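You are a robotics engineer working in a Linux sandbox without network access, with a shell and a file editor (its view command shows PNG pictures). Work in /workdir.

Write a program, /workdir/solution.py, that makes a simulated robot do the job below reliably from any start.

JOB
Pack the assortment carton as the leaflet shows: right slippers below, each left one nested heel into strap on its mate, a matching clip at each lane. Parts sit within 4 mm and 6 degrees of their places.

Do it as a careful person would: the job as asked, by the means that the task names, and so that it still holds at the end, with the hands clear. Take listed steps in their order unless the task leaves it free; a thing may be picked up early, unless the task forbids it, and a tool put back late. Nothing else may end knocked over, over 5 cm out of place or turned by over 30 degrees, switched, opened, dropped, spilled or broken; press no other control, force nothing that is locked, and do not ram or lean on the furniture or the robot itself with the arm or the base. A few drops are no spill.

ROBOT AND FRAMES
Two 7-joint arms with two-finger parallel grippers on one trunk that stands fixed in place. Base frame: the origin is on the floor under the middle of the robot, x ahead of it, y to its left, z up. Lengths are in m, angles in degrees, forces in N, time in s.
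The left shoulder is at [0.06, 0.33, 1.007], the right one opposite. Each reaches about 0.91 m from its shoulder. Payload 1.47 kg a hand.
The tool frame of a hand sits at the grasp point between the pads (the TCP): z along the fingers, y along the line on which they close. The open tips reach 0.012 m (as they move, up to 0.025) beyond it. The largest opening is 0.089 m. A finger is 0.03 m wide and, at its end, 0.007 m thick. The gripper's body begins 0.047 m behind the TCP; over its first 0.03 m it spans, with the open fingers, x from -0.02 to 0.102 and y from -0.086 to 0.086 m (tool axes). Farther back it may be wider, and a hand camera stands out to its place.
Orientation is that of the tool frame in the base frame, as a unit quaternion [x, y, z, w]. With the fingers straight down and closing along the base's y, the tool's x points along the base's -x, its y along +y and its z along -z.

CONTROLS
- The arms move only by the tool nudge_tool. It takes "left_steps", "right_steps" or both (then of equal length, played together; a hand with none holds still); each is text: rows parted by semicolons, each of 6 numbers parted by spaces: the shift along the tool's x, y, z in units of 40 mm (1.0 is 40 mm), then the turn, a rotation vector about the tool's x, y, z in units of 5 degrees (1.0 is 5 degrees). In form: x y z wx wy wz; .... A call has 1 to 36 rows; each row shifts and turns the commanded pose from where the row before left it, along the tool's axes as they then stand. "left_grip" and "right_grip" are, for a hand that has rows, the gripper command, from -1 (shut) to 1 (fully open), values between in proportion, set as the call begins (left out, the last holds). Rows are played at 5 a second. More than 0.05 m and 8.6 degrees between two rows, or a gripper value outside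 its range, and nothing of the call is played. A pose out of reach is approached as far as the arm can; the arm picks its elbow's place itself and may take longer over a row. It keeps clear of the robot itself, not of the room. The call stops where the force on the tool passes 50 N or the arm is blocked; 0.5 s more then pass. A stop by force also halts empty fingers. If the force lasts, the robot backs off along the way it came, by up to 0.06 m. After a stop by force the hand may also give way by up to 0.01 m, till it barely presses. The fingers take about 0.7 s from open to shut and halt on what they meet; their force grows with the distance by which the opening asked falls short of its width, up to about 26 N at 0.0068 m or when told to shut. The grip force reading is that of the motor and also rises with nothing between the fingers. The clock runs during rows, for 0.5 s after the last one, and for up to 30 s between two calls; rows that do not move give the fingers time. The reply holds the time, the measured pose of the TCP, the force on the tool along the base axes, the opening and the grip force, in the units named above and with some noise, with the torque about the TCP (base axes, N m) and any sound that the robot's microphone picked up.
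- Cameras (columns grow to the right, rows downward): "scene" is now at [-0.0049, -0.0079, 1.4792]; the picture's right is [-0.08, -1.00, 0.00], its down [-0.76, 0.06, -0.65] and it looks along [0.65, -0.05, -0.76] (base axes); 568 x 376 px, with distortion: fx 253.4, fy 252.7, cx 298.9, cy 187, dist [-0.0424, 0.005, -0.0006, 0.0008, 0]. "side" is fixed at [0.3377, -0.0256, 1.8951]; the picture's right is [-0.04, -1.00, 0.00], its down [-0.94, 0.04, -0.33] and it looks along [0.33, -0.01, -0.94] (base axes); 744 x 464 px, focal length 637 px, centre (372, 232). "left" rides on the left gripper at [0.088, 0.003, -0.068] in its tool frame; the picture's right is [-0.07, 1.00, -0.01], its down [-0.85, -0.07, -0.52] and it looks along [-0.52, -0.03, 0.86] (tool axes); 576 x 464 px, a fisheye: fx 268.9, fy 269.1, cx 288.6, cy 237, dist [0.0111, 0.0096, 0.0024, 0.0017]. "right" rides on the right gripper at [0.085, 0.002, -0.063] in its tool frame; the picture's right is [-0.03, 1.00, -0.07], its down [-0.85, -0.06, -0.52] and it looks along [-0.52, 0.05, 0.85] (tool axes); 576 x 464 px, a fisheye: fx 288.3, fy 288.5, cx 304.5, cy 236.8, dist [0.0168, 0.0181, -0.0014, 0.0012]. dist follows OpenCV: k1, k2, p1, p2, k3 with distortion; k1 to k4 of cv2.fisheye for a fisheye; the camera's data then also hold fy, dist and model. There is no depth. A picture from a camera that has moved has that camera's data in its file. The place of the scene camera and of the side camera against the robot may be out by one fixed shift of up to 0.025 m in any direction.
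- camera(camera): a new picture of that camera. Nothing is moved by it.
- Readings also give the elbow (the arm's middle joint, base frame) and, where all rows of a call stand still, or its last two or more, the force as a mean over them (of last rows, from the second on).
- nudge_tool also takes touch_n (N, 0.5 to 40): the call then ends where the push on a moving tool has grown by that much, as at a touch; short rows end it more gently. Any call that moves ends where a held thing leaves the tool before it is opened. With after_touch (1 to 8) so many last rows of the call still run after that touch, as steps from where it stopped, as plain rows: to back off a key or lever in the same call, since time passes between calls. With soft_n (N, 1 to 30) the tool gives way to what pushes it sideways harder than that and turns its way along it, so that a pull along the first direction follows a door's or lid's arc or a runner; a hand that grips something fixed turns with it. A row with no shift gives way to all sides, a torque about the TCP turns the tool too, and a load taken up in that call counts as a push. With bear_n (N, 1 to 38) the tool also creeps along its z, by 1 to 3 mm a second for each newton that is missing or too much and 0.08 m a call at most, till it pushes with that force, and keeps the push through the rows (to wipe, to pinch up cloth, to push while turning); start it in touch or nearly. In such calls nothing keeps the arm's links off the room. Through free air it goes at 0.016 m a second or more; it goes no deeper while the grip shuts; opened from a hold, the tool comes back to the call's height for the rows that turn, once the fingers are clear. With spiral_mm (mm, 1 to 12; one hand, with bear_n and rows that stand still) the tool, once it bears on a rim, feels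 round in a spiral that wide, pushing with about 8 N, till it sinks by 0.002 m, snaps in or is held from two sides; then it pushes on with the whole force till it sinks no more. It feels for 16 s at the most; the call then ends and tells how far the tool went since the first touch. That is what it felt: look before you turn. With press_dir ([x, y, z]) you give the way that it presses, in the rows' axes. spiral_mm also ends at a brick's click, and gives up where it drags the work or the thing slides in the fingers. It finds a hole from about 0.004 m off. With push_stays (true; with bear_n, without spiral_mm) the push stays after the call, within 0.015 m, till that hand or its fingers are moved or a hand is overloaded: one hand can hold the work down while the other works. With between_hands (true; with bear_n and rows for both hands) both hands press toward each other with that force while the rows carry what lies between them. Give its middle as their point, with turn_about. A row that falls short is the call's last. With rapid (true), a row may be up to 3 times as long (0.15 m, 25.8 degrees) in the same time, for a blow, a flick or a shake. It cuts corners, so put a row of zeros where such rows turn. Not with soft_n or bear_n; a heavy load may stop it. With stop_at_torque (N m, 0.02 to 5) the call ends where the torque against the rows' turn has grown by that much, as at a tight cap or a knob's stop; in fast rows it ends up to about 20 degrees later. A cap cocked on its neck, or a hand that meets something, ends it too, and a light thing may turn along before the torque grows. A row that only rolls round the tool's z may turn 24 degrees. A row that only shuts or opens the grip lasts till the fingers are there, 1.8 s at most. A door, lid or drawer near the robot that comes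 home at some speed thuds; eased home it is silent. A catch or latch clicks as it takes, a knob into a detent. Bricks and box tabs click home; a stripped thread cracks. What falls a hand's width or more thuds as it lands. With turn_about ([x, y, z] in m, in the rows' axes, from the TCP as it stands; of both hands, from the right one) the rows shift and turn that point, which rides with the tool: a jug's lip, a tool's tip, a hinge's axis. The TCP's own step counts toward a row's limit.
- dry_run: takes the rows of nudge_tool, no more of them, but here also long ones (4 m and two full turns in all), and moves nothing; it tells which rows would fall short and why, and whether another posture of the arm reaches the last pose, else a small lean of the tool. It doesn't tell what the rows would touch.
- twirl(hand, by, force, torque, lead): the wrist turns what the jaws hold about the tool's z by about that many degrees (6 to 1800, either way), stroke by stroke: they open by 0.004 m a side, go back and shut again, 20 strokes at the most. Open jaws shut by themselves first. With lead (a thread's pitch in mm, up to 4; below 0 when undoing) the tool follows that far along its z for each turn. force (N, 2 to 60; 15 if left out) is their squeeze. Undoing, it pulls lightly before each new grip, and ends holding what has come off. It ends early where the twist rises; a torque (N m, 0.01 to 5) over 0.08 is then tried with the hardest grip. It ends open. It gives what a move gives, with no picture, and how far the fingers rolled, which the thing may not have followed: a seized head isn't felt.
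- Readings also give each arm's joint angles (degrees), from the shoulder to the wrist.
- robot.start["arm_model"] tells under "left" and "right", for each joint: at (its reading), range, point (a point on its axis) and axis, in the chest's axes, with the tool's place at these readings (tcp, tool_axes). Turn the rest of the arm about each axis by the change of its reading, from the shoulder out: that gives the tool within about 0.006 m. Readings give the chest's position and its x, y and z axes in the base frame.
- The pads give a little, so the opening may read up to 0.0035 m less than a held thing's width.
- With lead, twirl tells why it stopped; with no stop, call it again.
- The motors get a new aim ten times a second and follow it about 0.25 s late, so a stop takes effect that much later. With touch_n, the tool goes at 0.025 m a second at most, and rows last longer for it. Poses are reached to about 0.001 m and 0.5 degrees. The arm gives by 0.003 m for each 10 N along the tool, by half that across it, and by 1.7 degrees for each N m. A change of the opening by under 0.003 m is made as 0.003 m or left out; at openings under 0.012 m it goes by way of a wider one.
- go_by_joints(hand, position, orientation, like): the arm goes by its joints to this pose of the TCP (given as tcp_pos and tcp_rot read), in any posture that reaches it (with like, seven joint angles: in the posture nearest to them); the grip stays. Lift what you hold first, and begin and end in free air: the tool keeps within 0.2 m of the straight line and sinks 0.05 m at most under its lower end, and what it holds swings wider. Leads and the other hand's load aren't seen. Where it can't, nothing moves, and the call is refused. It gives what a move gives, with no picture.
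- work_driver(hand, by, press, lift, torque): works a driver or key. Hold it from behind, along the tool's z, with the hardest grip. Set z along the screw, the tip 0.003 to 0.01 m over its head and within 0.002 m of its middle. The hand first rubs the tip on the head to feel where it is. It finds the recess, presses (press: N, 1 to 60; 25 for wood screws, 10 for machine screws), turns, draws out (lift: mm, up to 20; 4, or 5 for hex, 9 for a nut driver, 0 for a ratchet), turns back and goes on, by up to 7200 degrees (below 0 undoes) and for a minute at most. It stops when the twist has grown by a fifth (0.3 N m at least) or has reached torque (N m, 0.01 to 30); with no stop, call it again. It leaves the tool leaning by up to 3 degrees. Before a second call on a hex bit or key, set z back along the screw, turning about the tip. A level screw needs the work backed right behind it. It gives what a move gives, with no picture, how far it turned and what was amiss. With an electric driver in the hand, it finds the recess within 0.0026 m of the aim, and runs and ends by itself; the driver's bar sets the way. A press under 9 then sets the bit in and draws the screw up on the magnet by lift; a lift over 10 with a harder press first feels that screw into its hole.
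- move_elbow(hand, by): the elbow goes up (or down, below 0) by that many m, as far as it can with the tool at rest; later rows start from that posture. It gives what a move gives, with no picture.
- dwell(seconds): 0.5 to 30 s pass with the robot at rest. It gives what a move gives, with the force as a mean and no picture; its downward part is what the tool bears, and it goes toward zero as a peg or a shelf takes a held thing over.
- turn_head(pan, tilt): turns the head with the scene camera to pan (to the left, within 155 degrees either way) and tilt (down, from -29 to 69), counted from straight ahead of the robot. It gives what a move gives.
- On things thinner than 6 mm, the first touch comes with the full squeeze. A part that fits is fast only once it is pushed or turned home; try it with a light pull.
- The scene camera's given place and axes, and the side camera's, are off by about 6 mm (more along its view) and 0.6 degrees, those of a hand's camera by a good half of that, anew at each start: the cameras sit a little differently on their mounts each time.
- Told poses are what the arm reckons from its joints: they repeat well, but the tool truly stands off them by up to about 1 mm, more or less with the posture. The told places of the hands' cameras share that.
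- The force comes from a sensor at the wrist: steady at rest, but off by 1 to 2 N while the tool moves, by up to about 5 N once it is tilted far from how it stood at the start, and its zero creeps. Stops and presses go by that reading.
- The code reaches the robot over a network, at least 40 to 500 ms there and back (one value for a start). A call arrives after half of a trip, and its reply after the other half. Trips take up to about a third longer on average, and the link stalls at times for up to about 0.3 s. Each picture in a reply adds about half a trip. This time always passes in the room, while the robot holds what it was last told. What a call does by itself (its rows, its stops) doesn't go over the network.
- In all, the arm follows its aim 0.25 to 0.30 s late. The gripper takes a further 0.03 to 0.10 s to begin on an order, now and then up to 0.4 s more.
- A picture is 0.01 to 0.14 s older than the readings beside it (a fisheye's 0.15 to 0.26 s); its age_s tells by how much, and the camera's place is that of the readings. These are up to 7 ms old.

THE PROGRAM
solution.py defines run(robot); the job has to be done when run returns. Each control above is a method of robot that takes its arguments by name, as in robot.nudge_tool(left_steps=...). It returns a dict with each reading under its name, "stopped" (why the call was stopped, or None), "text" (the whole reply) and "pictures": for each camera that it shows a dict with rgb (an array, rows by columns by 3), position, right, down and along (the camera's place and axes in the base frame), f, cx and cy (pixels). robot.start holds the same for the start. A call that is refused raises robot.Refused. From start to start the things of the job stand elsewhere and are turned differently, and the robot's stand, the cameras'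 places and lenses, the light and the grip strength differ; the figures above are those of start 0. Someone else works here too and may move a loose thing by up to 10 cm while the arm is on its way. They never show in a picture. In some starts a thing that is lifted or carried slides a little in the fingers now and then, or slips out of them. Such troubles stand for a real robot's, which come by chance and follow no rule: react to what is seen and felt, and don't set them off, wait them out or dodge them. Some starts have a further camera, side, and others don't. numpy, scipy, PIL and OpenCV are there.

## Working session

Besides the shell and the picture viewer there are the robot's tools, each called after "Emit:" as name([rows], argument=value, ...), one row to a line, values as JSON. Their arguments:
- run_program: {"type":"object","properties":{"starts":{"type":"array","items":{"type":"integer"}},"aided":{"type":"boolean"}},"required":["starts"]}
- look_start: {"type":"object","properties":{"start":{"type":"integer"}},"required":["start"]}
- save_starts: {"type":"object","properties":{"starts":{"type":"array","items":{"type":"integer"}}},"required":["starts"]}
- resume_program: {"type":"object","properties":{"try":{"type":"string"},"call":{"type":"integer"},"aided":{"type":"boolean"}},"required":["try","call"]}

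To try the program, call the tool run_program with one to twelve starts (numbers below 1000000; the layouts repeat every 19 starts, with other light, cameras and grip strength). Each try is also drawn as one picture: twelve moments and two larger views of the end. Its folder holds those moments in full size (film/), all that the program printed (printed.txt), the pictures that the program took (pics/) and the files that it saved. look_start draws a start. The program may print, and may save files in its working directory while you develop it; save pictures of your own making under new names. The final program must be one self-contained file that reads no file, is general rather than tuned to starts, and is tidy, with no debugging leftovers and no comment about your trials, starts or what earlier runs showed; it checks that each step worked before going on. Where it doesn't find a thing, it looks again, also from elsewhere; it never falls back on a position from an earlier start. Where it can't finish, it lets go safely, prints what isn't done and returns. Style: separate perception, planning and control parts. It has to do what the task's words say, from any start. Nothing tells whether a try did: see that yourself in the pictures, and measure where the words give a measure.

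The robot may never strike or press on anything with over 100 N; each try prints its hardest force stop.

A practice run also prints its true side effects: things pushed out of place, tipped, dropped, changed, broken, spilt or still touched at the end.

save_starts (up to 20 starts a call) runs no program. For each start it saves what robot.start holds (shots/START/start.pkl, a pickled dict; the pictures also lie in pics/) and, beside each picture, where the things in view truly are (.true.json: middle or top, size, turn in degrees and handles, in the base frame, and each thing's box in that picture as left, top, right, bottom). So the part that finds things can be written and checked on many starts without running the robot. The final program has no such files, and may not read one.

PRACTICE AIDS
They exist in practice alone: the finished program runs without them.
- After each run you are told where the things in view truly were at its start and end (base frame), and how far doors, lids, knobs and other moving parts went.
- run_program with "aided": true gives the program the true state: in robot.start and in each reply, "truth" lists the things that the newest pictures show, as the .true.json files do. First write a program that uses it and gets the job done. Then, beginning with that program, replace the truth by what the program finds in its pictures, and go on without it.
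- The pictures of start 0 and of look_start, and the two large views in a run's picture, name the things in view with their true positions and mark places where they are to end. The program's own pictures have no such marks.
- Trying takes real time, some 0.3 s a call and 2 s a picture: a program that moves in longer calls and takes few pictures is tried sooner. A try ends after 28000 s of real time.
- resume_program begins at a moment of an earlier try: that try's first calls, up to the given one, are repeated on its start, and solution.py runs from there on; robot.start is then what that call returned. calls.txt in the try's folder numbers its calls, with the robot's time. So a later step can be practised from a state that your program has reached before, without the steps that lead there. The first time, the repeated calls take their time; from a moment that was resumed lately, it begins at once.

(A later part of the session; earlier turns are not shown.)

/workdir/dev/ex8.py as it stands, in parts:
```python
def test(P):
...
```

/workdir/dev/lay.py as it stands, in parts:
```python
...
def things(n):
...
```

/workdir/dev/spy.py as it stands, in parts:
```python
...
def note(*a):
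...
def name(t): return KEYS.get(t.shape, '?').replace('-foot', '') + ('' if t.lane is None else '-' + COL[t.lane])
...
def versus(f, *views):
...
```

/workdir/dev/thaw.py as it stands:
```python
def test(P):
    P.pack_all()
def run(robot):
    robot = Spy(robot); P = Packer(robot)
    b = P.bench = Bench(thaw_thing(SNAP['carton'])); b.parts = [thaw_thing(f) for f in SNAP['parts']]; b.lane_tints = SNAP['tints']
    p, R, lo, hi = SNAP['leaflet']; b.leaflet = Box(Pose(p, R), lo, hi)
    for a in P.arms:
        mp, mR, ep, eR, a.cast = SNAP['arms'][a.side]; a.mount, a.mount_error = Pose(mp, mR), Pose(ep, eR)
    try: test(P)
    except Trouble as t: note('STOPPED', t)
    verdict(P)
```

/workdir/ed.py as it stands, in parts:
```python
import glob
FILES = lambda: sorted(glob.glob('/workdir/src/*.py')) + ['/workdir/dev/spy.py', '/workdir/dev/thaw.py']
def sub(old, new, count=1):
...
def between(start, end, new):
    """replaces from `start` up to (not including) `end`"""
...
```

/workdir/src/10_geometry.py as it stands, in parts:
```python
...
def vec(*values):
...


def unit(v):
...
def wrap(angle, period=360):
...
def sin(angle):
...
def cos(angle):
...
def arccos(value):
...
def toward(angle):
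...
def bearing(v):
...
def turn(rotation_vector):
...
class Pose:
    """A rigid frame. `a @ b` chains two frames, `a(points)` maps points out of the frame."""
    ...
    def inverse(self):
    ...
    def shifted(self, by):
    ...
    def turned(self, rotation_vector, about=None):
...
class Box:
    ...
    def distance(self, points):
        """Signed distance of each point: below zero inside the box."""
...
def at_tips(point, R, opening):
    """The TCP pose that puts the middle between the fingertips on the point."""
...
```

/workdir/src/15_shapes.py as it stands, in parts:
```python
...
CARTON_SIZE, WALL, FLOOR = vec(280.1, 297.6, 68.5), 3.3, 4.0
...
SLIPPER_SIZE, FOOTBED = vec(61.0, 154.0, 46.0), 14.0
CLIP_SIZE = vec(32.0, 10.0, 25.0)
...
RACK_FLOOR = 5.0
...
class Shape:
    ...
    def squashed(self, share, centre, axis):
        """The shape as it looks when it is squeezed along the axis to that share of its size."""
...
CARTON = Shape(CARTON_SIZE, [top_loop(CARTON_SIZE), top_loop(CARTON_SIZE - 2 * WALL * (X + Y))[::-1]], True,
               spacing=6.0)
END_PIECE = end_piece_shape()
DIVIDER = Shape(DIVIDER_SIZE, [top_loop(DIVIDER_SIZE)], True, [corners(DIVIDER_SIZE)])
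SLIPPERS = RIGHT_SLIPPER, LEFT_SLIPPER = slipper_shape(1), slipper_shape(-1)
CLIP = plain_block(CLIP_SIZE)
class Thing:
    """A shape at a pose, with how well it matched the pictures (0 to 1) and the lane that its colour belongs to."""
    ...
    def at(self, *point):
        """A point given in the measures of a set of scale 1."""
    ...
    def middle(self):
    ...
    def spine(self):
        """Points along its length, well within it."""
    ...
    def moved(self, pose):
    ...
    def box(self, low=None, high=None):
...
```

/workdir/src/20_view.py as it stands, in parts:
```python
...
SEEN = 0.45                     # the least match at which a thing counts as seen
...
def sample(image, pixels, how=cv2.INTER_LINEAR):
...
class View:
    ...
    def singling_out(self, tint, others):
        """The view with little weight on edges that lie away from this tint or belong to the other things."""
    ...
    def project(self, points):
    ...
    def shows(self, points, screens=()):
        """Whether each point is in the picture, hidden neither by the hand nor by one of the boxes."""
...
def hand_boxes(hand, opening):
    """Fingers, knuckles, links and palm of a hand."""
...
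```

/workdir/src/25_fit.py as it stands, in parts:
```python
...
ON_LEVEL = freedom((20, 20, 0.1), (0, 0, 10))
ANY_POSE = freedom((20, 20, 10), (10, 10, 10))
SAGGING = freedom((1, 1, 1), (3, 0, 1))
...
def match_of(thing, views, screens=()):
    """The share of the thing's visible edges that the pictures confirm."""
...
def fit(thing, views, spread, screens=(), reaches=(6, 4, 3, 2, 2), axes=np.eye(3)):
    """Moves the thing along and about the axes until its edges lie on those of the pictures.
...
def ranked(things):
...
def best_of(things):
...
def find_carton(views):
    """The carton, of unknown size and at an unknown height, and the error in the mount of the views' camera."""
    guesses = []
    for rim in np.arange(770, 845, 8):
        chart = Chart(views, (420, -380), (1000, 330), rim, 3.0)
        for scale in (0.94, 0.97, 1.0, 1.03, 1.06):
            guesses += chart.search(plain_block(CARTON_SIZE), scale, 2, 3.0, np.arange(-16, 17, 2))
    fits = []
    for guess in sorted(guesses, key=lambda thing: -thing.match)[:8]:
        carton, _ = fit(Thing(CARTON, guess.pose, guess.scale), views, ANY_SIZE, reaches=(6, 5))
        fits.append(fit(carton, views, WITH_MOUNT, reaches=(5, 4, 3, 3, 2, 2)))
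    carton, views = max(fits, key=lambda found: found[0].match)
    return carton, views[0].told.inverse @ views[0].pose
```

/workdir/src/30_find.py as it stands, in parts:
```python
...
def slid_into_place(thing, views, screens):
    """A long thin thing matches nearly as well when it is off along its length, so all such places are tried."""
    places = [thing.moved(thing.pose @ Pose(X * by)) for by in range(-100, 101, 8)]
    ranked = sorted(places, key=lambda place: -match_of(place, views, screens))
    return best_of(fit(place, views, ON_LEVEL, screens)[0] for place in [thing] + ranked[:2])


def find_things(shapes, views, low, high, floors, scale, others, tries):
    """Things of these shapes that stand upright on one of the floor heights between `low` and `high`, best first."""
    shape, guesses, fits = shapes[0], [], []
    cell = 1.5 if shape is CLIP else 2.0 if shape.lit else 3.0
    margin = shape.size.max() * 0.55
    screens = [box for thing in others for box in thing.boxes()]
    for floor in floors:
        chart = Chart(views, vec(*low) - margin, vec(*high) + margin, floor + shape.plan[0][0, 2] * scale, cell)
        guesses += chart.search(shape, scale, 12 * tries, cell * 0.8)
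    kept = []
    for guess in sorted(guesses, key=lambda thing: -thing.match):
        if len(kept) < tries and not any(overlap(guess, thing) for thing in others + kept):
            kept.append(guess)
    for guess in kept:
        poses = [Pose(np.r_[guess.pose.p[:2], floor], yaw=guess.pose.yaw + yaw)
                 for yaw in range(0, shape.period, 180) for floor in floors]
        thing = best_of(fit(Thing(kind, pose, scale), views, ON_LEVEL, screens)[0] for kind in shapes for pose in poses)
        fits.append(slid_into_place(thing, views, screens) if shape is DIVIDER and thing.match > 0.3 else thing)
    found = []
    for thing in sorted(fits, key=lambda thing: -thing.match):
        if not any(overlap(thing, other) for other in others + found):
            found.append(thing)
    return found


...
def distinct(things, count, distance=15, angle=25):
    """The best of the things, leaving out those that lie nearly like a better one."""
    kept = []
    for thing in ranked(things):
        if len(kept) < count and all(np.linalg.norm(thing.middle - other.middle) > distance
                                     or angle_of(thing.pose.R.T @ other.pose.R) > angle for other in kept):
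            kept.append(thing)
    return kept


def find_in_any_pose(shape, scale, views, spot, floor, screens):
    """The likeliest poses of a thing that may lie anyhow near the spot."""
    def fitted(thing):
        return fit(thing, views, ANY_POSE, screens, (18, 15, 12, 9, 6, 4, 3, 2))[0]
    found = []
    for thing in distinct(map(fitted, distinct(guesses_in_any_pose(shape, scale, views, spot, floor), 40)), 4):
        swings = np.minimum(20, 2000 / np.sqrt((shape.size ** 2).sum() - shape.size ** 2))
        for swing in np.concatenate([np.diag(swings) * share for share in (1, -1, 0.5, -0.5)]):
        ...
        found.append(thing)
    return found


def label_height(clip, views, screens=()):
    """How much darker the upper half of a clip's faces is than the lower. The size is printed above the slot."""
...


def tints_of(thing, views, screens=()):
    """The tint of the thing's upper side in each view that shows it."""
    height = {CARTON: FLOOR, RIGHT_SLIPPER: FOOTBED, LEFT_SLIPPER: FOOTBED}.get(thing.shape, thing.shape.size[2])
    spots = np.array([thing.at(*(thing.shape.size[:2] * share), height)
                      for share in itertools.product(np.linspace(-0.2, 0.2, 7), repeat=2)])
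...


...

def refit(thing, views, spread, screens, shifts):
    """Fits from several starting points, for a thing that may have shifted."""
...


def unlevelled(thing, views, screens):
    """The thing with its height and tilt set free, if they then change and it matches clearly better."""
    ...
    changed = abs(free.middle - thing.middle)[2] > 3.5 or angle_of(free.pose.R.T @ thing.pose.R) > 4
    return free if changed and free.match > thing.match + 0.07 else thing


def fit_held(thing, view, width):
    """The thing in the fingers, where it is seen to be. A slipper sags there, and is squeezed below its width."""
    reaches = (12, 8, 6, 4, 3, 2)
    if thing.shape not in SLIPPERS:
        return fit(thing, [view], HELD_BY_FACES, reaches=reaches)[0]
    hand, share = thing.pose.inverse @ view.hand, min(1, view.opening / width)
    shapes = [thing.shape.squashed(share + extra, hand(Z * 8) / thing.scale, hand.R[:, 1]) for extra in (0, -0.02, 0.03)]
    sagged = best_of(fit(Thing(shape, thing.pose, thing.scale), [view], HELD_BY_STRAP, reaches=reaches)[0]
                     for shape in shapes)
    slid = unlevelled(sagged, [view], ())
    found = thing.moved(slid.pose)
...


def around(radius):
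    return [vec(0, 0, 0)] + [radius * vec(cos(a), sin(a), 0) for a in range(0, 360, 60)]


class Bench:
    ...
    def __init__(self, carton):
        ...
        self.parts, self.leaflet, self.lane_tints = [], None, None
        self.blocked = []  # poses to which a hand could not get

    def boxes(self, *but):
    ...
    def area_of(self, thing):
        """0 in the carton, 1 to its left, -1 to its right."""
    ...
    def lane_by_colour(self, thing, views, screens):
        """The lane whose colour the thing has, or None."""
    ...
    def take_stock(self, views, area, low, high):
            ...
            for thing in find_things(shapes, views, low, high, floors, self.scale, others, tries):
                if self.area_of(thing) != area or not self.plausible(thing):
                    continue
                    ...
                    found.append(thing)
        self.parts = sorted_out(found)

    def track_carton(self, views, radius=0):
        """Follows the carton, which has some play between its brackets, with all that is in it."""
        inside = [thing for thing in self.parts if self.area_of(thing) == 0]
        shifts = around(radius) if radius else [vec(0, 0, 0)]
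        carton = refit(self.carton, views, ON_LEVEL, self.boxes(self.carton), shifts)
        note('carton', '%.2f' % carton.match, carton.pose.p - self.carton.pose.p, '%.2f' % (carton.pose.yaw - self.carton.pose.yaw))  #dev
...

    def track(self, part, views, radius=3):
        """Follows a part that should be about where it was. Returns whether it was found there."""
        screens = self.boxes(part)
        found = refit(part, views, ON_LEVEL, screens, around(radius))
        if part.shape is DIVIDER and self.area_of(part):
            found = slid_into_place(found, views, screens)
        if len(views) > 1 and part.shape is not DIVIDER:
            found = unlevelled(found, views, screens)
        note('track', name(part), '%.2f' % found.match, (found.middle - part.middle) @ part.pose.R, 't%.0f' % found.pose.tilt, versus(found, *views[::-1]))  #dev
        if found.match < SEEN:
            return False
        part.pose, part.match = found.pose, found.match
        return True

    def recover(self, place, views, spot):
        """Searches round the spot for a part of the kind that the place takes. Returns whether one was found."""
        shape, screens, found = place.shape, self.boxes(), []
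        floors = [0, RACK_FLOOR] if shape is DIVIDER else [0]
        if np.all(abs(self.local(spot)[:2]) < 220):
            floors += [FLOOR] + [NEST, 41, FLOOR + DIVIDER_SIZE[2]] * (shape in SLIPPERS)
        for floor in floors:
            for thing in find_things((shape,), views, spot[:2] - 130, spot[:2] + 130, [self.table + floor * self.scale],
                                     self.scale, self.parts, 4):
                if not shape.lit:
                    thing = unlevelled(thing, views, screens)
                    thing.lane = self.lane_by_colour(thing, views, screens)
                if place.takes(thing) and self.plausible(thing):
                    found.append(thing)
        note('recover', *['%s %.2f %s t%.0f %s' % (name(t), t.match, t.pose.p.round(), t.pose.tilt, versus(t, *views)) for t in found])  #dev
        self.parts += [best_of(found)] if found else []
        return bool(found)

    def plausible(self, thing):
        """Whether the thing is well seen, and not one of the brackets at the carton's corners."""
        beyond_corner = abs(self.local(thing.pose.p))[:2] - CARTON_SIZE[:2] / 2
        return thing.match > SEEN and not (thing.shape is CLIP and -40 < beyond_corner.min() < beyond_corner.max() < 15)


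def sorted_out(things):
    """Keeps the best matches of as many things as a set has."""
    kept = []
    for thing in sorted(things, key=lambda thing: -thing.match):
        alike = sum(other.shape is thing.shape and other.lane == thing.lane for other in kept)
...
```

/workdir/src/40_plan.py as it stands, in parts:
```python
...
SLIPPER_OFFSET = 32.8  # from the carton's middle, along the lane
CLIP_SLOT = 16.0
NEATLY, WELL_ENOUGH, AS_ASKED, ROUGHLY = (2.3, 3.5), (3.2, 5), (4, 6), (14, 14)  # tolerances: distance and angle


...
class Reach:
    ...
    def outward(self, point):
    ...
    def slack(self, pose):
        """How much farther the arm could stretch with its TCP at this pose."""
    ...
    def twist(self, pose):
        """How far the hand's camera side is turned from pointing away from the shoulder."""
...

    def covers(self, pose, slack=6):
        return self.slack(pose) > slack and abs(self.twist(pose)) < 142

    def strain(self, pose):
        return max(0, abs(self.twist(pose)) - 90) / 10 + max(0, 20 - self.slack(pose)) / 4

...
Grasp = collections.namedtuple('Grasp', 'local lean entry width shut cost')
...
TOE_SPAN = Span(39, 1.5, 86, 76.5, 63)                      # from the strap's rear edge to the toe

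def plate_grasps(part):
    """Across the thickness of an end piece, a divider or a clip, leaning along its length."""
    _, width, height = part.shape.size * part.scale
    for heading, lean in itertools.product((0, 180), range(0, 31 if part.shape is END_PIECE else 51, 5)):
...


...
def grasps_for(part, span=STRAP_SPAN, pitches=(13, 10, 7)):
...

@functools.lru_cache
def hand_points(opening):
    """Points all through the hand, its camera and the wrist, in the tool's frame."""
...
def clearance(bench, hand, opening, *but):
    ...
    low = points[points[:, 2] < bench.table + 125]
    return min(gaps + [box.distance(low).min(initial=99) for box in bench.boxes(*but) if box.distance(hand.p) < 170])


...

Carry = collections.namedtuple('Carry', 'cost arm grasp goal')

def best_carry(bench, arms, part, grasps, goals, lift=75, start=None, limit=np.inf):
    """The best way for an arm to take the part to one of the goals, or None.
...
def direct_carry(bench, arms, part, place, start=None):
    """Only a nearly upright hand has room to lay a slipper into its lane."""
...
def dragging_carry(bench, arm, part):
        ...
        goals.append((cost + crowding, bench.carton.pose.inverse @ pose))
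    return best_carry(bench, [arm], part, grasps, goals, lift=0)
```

```bash
cd /workdir && python - <<'E'
import sys; sys.path.insert(0,'/workdir')
from ed import *
sub("sorted(guesses, key=lambda thing: -thing.match)","ranked(guesses)",2)
sub("sorted(fits, key=lambda thing: -thing.match)","ranked(fits)")
sub("for thing in sorted(things, key=lambda thing: -thing.match):","for thing in ranked(things):")
sub('''    ranked = sorted(places, key=lambda place: -match_of(place, views, screens))
    return best_of(fit(place, views, ON_LEVEL, screens)[0] for place in [thing] + ranked[:2])''','''    places.sort(key=lambda place: -match_of(place, views, screens))
    return best_of(fit(place, views, ON_LEVEL, screens)[0] for place in [thing] + places[:2])''')
sub("def find_in_any_pose(shape, scale, views, spot, floor, screens):","def find_in_any_pose(shape, scale, views, spot, floor):")
sub("return fit(thing, views, ANY_POSE, screens, (18, 15, 12, 9, 6, 4, 3, 2))[0]","return fit(thing, views, ANY_POSE, reaches=(18, 15, 12, 9, 6, 4, 3, 2))[0]")
between("def label_height(","def tints_of",'''def slot_darkness(clip, views, screens):
    """How much darker the clip's end faces are where the slot should be than at the other end of its height."""
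    votes, weights = [0.0], [0.05]
    for view, end in itertools.product(views, (-1, 1)):
        points = np.array([[clip.at(end * CLIP_SIZE[0] / 2, 0, z + up) for up in range(6)] for z in (2.5, 17.5)])
        facing = end * unit(clip.pose.inverse(view.pose.p))[0]
        if facing > 0.3 and view.shows(points, screens).all():
            slot, back = np.log(sample(view.image, view.project(points)).mean((1, 2)) + 4)
            votes.append(back - slot)
            weights.append(facing)
    return np.average(votes, weights=weights)


''')
sub('''    """The tint of the thing's upper side in each view that shows it."""
    height = {CARTON: FLOOR, RIGHT_SLIPPER: FOOTBED, LEFT_SLIPPER: FOOTBED}.get(thing.shape, thing.shape.size[2])
''','''    """The thing's tint in each view that shows it."""
    height = {CARTON: FLOOR, CLIP: 0.8 * CLIP_SIZE[2]}.get(thing.shape, FOOTBED)
''')
sub("return free if changed and free.match > thing.match + 0.07 else thing","return free if changed and free.match > thing.match + (0.2 if thing.shape.lit else 0.07) else thing")
between("def fit_held(","    slid = unlevelled",'''def fit_held(thing, view, width):
    """The slipper in the fingers, where it is seen to be. It sags there, and is squeezed below its width."""
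    hand, share = thing.pose.inverse @ view.hand, min(1, view.opening / width)
    shapes = [thing.shape.squashed(share + more, hand(Z * 8) / thing.scale, hand.R[:, 1]) for more in (0, -0.02, 0.03)]
    sagged = best_of(fit(Thing(shape, thing.pose, thing.scale), [view], SAGGING, (), (12, 8, 6, 4, 3, 2),
                         thing.pose.R)[0] for shape in shapes)
''')
sub('''    return [vec(0, 0, 0)] + [radius * vec(cos(a), sin(a), 0) for a in range(0, 360, 60)]''','''    return [vec(0, 0, 0)] + [radius * toward(angle) for angle in range(0, 360, 60) if radius]''')
sub('''        shifts = around(radius) if radius else [vec(0, 0, 0)]
        carton = refit(self.carton, views, ON_LEVEL, self.boxes(self.carton), shifts)''','''        carton = refit(self.carton, views, self.boxes(self.carton), radius)''')
between("def refit(","def unlevelled",'''def refit(thing, views, screens, radius):
    """Fits a thing that may have shifted by about the radius on its level."""
    return best_of(fit(thing.moved(thing.pose.shifted(by)), views, ON_LEVEL, screens)[0] for by in around(radius))


''')
sub('''        self.blocked = []  # poses to which a hand could not get
''','''        self.spots = []    # where the table has borne parts
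        self.blocked = []  # poses at which a hand has failed
        x, y, _ = CARTON_SIZE / 2
        self.fixtures = [carton.box(*np.sort(vec((x - 28, y - 28, 0), (x + 15, y + 15, 14)) * (i, j, 1), axis=0))
                         for i, j in itertools.product((-1, 1), repeat=2)]  # the corner brackets; later the rack too
''')
sub('''        self.parts = sorted_out(found)
''','''        self.parts = sorted_out(found)
        for part in self.parts:
            if self.area_of(part) == area and part.shape is not DIVIDER:
                self.spots += [np.r_[point[:2], self.table] for point in part.spine[10::20]]
            elif self.area_of(part) == area and part.lowest > self.table + RACK_FLOOR / 2:
                self.fixtures.append(part.box((-85, -13.5, -RACK_FLOOR), (85, 13.5, 15)))
''')
sub("if self.area_of(thing) != area or not self.plausible(thing):","if self.area_of(thing) != area or thing.match < SEEN or thing.shape is CLIP and self.at_fixture(thing):")
between("    def track(self, part","def sorted_out",'''    def track(self, part, views, radius=3):
        """Follows a part that should be about where it was. Returns whether it was found there."""
        screens, thin = self.boxes(part), part.shape is DIVIDER
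        found = refit(part, views, screens, 0 if thin and not self.area_of(part) else radius)
        if thin and self.area_of(part):
            found = slid_into_place(found, views, screens)
        if len(views) > 1 and not thin:
            found = unlevelled(found, views, screens)
        note('track', name(part), '%.2f' % found.match, (found.middle - part.middle) @ part.pose.R, 't%.0f' % found.pose.tilt, versus(found, *views[::-1]))  #dev
        if found.match < self.least_match(found):
            return False
        part.pose, part.match = found.pose, found.match
        return True

    def least_match(self, thing):
        """Card shows only faintly against the carton."""
        return FAINT if thing.shape.lit and not self.area_of(thing) else SEEN

    def at_fixture(self, thing):
        return any(box.distance(thing.pose.p) < 3 for box in self.fixtures)

    def has_room(self, thing):
        """Whether the thing would be clear of the table and of all known things."""
        solids = self.carton.boxes() + [part.boxes()[0] for part in self.parts]
        return thing.lowest > self.table - 5 and all(box.distance(thing.spine).min() > 1.5 for box in solids)

    def candidates(self, guess, views):
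        """Where a missing part may be, in any pose, near the place that is guessed."""
        shape, spot = guess.shape, guess.middle
        alike = [thing for thing in [self.carton] + self.parts if thing.lane == guess.lane]
        singled = [view.singling_out(0 if shape.lit else self.lane_tints[guess.lane], alike) for view in views]
        found = find_in_any_pose(shape, self.scale, singled, spot, self.table) + [refit(guess, views, self.boxes(), 3)]
        if shape.lit:
            floors = self.table + self.scale * vec(0, RACK_FLOOR)
            found += find_things((shape,), views, spot[:2] - 130, spot[:2] + 130, floors, self.scale, alike, 4)
        found = [Thing(shape, thing.pose, self.scale, thing.match, guess.lane) for thing in found]
        note('cands', name(guess), *['\\n %.2f %s t%.0f%s %s' % (t.match, self.local(t.middle).round(), t.pose.tilt, ' X'[not self.has_room(t)], versus(t, *views)) for t in distinct(found, 3)])  #dev
        return ranked(thing for thing in found if thing.match > FAINT and self.has_room(thing))

    def settled(self, thing, views):
        """The thing fitted freely, or level on what bears it if it is nearly so."""
        thing, _ = fit(thing, views, ANY_POSE, self.boxes(), (4, 3, 2, 2))
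        floors = [0, RACK_FLOOR * (thing.shape is DIVIDER)] if self.area_of(thing) else [FLOOR]
        miss = min(self.scale * vec(*floors) + self.table - thing.pose.p[2], key=abs)
        if thing.pose.tilt > 5 or abs(miss) > 3.5:
            return thing
        return fit(thing.moved(Pose(thing.pose.p + Z * miss, yaw=thing.pose.yaw)), views, ON_LEVEL, self.boxes())[0]

    def confirm(self, thing, views):
        """Takes the thing among the parts if it stands a closer test. Returns whether it did."""
        screens = self.boxes()
        thing = self.settled(thing, views)
        if thing.shape is CLIP:
            darkness = slot_darkness(thing, views, screens)
            note('slot %.2f' % darkness)  #dev
            if abs(darkness) < 0.1:
                return False
            if darkness < 0:
                thing = self.settled(thing.moved(thing.pose.turned(180 * thing.pose.R[:, 0], thing.middle)), views)
        elif thing.shape in SLIPPERS:
            mate = Thing(SLIPPERS[thing.shape is RIGHT_SLIPPER], thing.pose, self.scale)
            if self.settled(mate, views).match > thing.match + 0.05:
                return False
        note('confirm', name(thing), '%.2f' % thing.match, self.local(thing.middle).round(), thing.pose.R[2].round(2), 'y%.0f' % thing.pose.yaw, versus(thing, *views), self.lane_by_colour(thing, views, screens))  #dev
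        if thing.match < self.least_match(thing):
            return False
        if not thing.shape.lit and self.lane_by_colour(thing, views, screens) != thing.lane:
            return False
        self.parts.append(thing)
        return True

    def forget(self, part):
        self.parts = [other for other in self.parts if other is not part]


''')
# brackets are L-shaped and lie outside the carton
sub('''        self.fixtures = [carton.box(*np.sort(vec((x - 28, y - 28, 0), (x + 15, y + 15, 14)) * (i, j, 1), axis=0))
                         for i, j in itertools.product((-1, 1), repeat=2)]  # the corner brackets; later the rack too
''','''        self.fixtures = [carton.box(*np.sort(vec(inner, (x + 15, y + 15, 14)) * (i, j, 1), axis=0))
                         for inner in ((x - 28, y, 0), (x, y - 28, 0))
                         for i, j in itertools.product((-1, 1), repeat=2)]  # the corner brackets; later the rack too
''')
sub("return any(box.distance(thing.pose.p) < 3 for box in self.fixtures)","return any(box.distance(thing.pose.p) < 4 for box in self.fixtures)")

# ---------------- planning
between("    def covers(self, pose, slack=6):","    def strain",'''    def cramped(self, pose):
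        """Whether, with the elbow up, the arm would be folded too far, or the wrist straight or at its stop."""
        fingers, forearm = pose.R[:, 2], self.outward(pose.p)
        for _ in range(2):
            wrist = pose((0, 0, -247)) - 76 * unit(forearm - fingers * (forearm @ fingers)) - self.shoulder
            length, side = np.linalg.norm(wrist), toward(bearing(wrist) + 90)
            forearm = turn(side * (12.8 + arccos((351 ** 2 + length ** 2 - 298 ** 2) / (702 * length)))) @ unit(wrist)
        bend = 90 - arccos(fingers @ turn(side * 90) @ forearm)
        return length < 330 or bend < 5 or abs(bearing(forearm @ pose.R)) > 165

    def covers(self, pose, slack=6):
        return (self.slack(pose) > slack and pose.tilt > 180 - MOST_LEAN and abs(self.twist(pose)) < 142
                and not self.cramped(pose))

''')
sub("CLIP_SLOT = 16.0\n","CLIP_SLOT = 16.0\nMOST_LEAN = 66  # of a hand, off the vertical\n")
sub('''@functools.lru_cache
def hand_points''','''def pinches_for(part):
    """Grasps from all sides that are open to a hand, however the part lies."""
    floor = part.lowest + min(1, part.shape.size.min() / 2 - 2)
    asides = (0, 7, -7, 11, -11, 13.5, -13.5) if part.shape is CLIP else (0,)
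    for (axis, point, width, shut), angle, sign, aside in itertools.product(
            PINCHES[part.shape], range(0, 360, 15), (-1, 1), asides):
        fingers = turn(axis * angle) @ np.roll(axis, 1)
        R = np.c_[np.cross(sign * axis, fingers), sign * axis, fingers]
        slopes, tips, width = part.pose.R[2] @ R, vec(*point) * part.scale + aside * R[:, 0], width * part.scale
        lean = arccos(-slopes[2])
        if lean < MOST_LEAN:
            room = (part.pose(tips)[2] - abs(slopes[:2]) @ (15, width / 2 + 10) - floor) / cos(lean)
            for depth in {min(room, most) for most in (8, 3) if room > -1}:
                local = at_tips(tips + depth * fingers, R, width)
                hand = (part.pose @ local)(hand_points(round(width + 12)))
                if min(box.distance(hand).min() for box in part.boxes()) > 0:
                    cost = lean / 2 + abs(aside) + 2 * (8 - depth) + abs(point[1]) / 5
                    yield Grasp(local, lean, width + 12, width, shut * part.scale, cost)


@functools.lru_cache
def hand_points''')
sub('''

def plate_grasps(part):''','''
SLIPPER_PINCHES = ((X, (0, 12, 9), 60, 50), (X, (0, -52, 9), 50, 40), (X, (0, 48, 9), 56, 46),
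                   (Z, (0, -50, 8.5), 17, 9), (Z, (0, 18, 21), 42, 31))
PINCHES = {  # the line along which the fingers close, the point between them, where they touch and hold
    END_PIECE: [(Z, (along, 0, 23), 46, 0) for along in (-95, 95)],
    DIVIDER: [(Z, (along, 0, 28.5), 57, 0) for along in (-85, 85)],
    RIGHT_SLIPPER: SLIPPER_PINCHES,
    LEFT_SLIPPER: SLIPPER_PINCHES,
    CLIP: ((X, (0, 0, 20.5), 32, 0), (Y, (0, 0, 12.5), 10, 0), (Z, (0, 0, 12.5), 25, 0))}


def plate_grasps(part):''')
sub('''    return min(gaps + [box.distance(low).min(initial=99) for box in bench.boxes(*but) if box.distance(hand.p) < 170])''','''    near = [box for box in bench.boxes(*but) + bench.fixtures if box.distance(hand.p) < 220]
    return min(gaps + [box.distance(low).min(initial=99) for box in near])''')
sub("Carry = collections.namedtuple('Carry', 'cost arm grasp goal')","Carry = collections.namedtuple('Carry', 'cost arm grasp goal onward', defaults=[None])")
sub('''    return best_carry(bench, [arm], part, grasps, goals, lift=0)
''','''    return best_carry(bench, [arm], part, grasps, goals, lift=0)


def free_spots(bench, part):
    """A few spots on the table that have room round them and lie well within reach, each with its cost."""
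    spots = np.array([spot + by for spot in bench.spots for by in around(25)])
    room = np.min([box.distance(spots + Z * 8) for box in bench.boxes(part) + bench.fixtures], axis=0)
    costs = np.maximum(0, 100 - room) / 2 + abs(bench.local(spots)[:, 0] + 40) / 5
    for _ in range(4):
        best = np.argmin(costs)
        yield costs[best], spots[best]
        costs = costs + 1000 * (np.linalg.norm(spots - spots[best], axis=1) < 60)


def righting_carry(bench, arms, part):
    """Takes a part that lies awkwardly to a free spot: upright, or tipped so that it falls upright, or on its side."""
    tips = [(0, 0 * X), (150, 90 * X), (150, -90 * X)]
    if part.shape in SLIPPERS:
        tips = [(0, 0 * X)] + [(cost, sign * tip) for sign in (-1, 1) for cost, tip in (
            (25, 20 * X), (60, 40 * X), (110, 60 * X), (30, 25 * Y), (70, 50 * Y), (200, 90 * Y))]
    goals, boxes = [], bench.boxes(part) + bench.fixtures
    for (spot_cost, spot), yaw, (cost, tip) in itertools.product(free_spots(bench, part), range(0, 360, 30), tips):
        tipped = part.moved(Pose(R=turn(Z * yaw) @ turn(tip)))
        laid = part.moved(tipped.pose.shifted(spot - np.r_[tipped.middle[:2], tipped.lowest]))
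        if min(box.distance(laid.spine).min() for box in boxes) > np.median(part.shape.size) / 2 + 8:
            top_away = 40 * laid.pose.R[0, 2] * (part.shape is CLIP)
            goals.append((spot_cost + cost + top_away, bench.carton.pose.inverse @ laid.pose))
    grasps = list(pinches_for(part)) + grasps_for(part)
    return best_carry(bench, arms, part, grasps + grasps_for(part, TOE_SPAN) * (part.shape in SLIPPERS), goals, 60)


def hands_apart(a, b):
    """Whether two hands can hold a part at once with these grasps."""
    points = a.local(hand_points(round(a.entry)))
    return min(box.distance(points).min() for box in hand_boxes(b.local, b.entry)) > 18


def handover_carry(bench, arms, part, place):
    """One hand takes a lying plate by its edges and holds it out, so that the other can take it by its faces."""
    best, pinches = None, list(pinches_for(part))
    for (giver, taker), yaw, roll in itertools.product(itertools.permutations(arms), range(0, 360, 15), (-45, 45)):
        pose = Pose((610, 0, bench.table + 130), turn(Z * yaw) @ turn(X * roll))
        onward = abs(wrap(yaw, 180)) < 50 and direct_carry(bench, [taker], part, place, pose)
        if onward:
            grasps = [grasp for grasp in pinches if hands_apart(grasp, onward.grasp) and hands_apart(onward.grasp, grasp)]
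            carry = best_carry(bench, [giver], part, grasps, [(onward.cost, bench.carton.pose.inverse @ pose)], 0,
                               limit=best.cost if best else np.inf)
            best = carry._replace(onward=onward) if carry else best
    return best
''')
E
(python dev/fake.py 0 1 2 3 4 5 6 7 8 9 > /tmp/fake_a.txt & python dev/fake.py 10 11 12 13 14 15 16 17 18 > /tmp/fake_b.txt; wait; cat /tmp/fake_a.txt /tmp/fake_b.txt | diff - /tmp/fake_v2.txt)
```

```text
19c19
< 18|1.003|drag l50 c100|T30/43|S45/80
---
> 18|1.003|drag l60 c97|T30/43|S45/80
```

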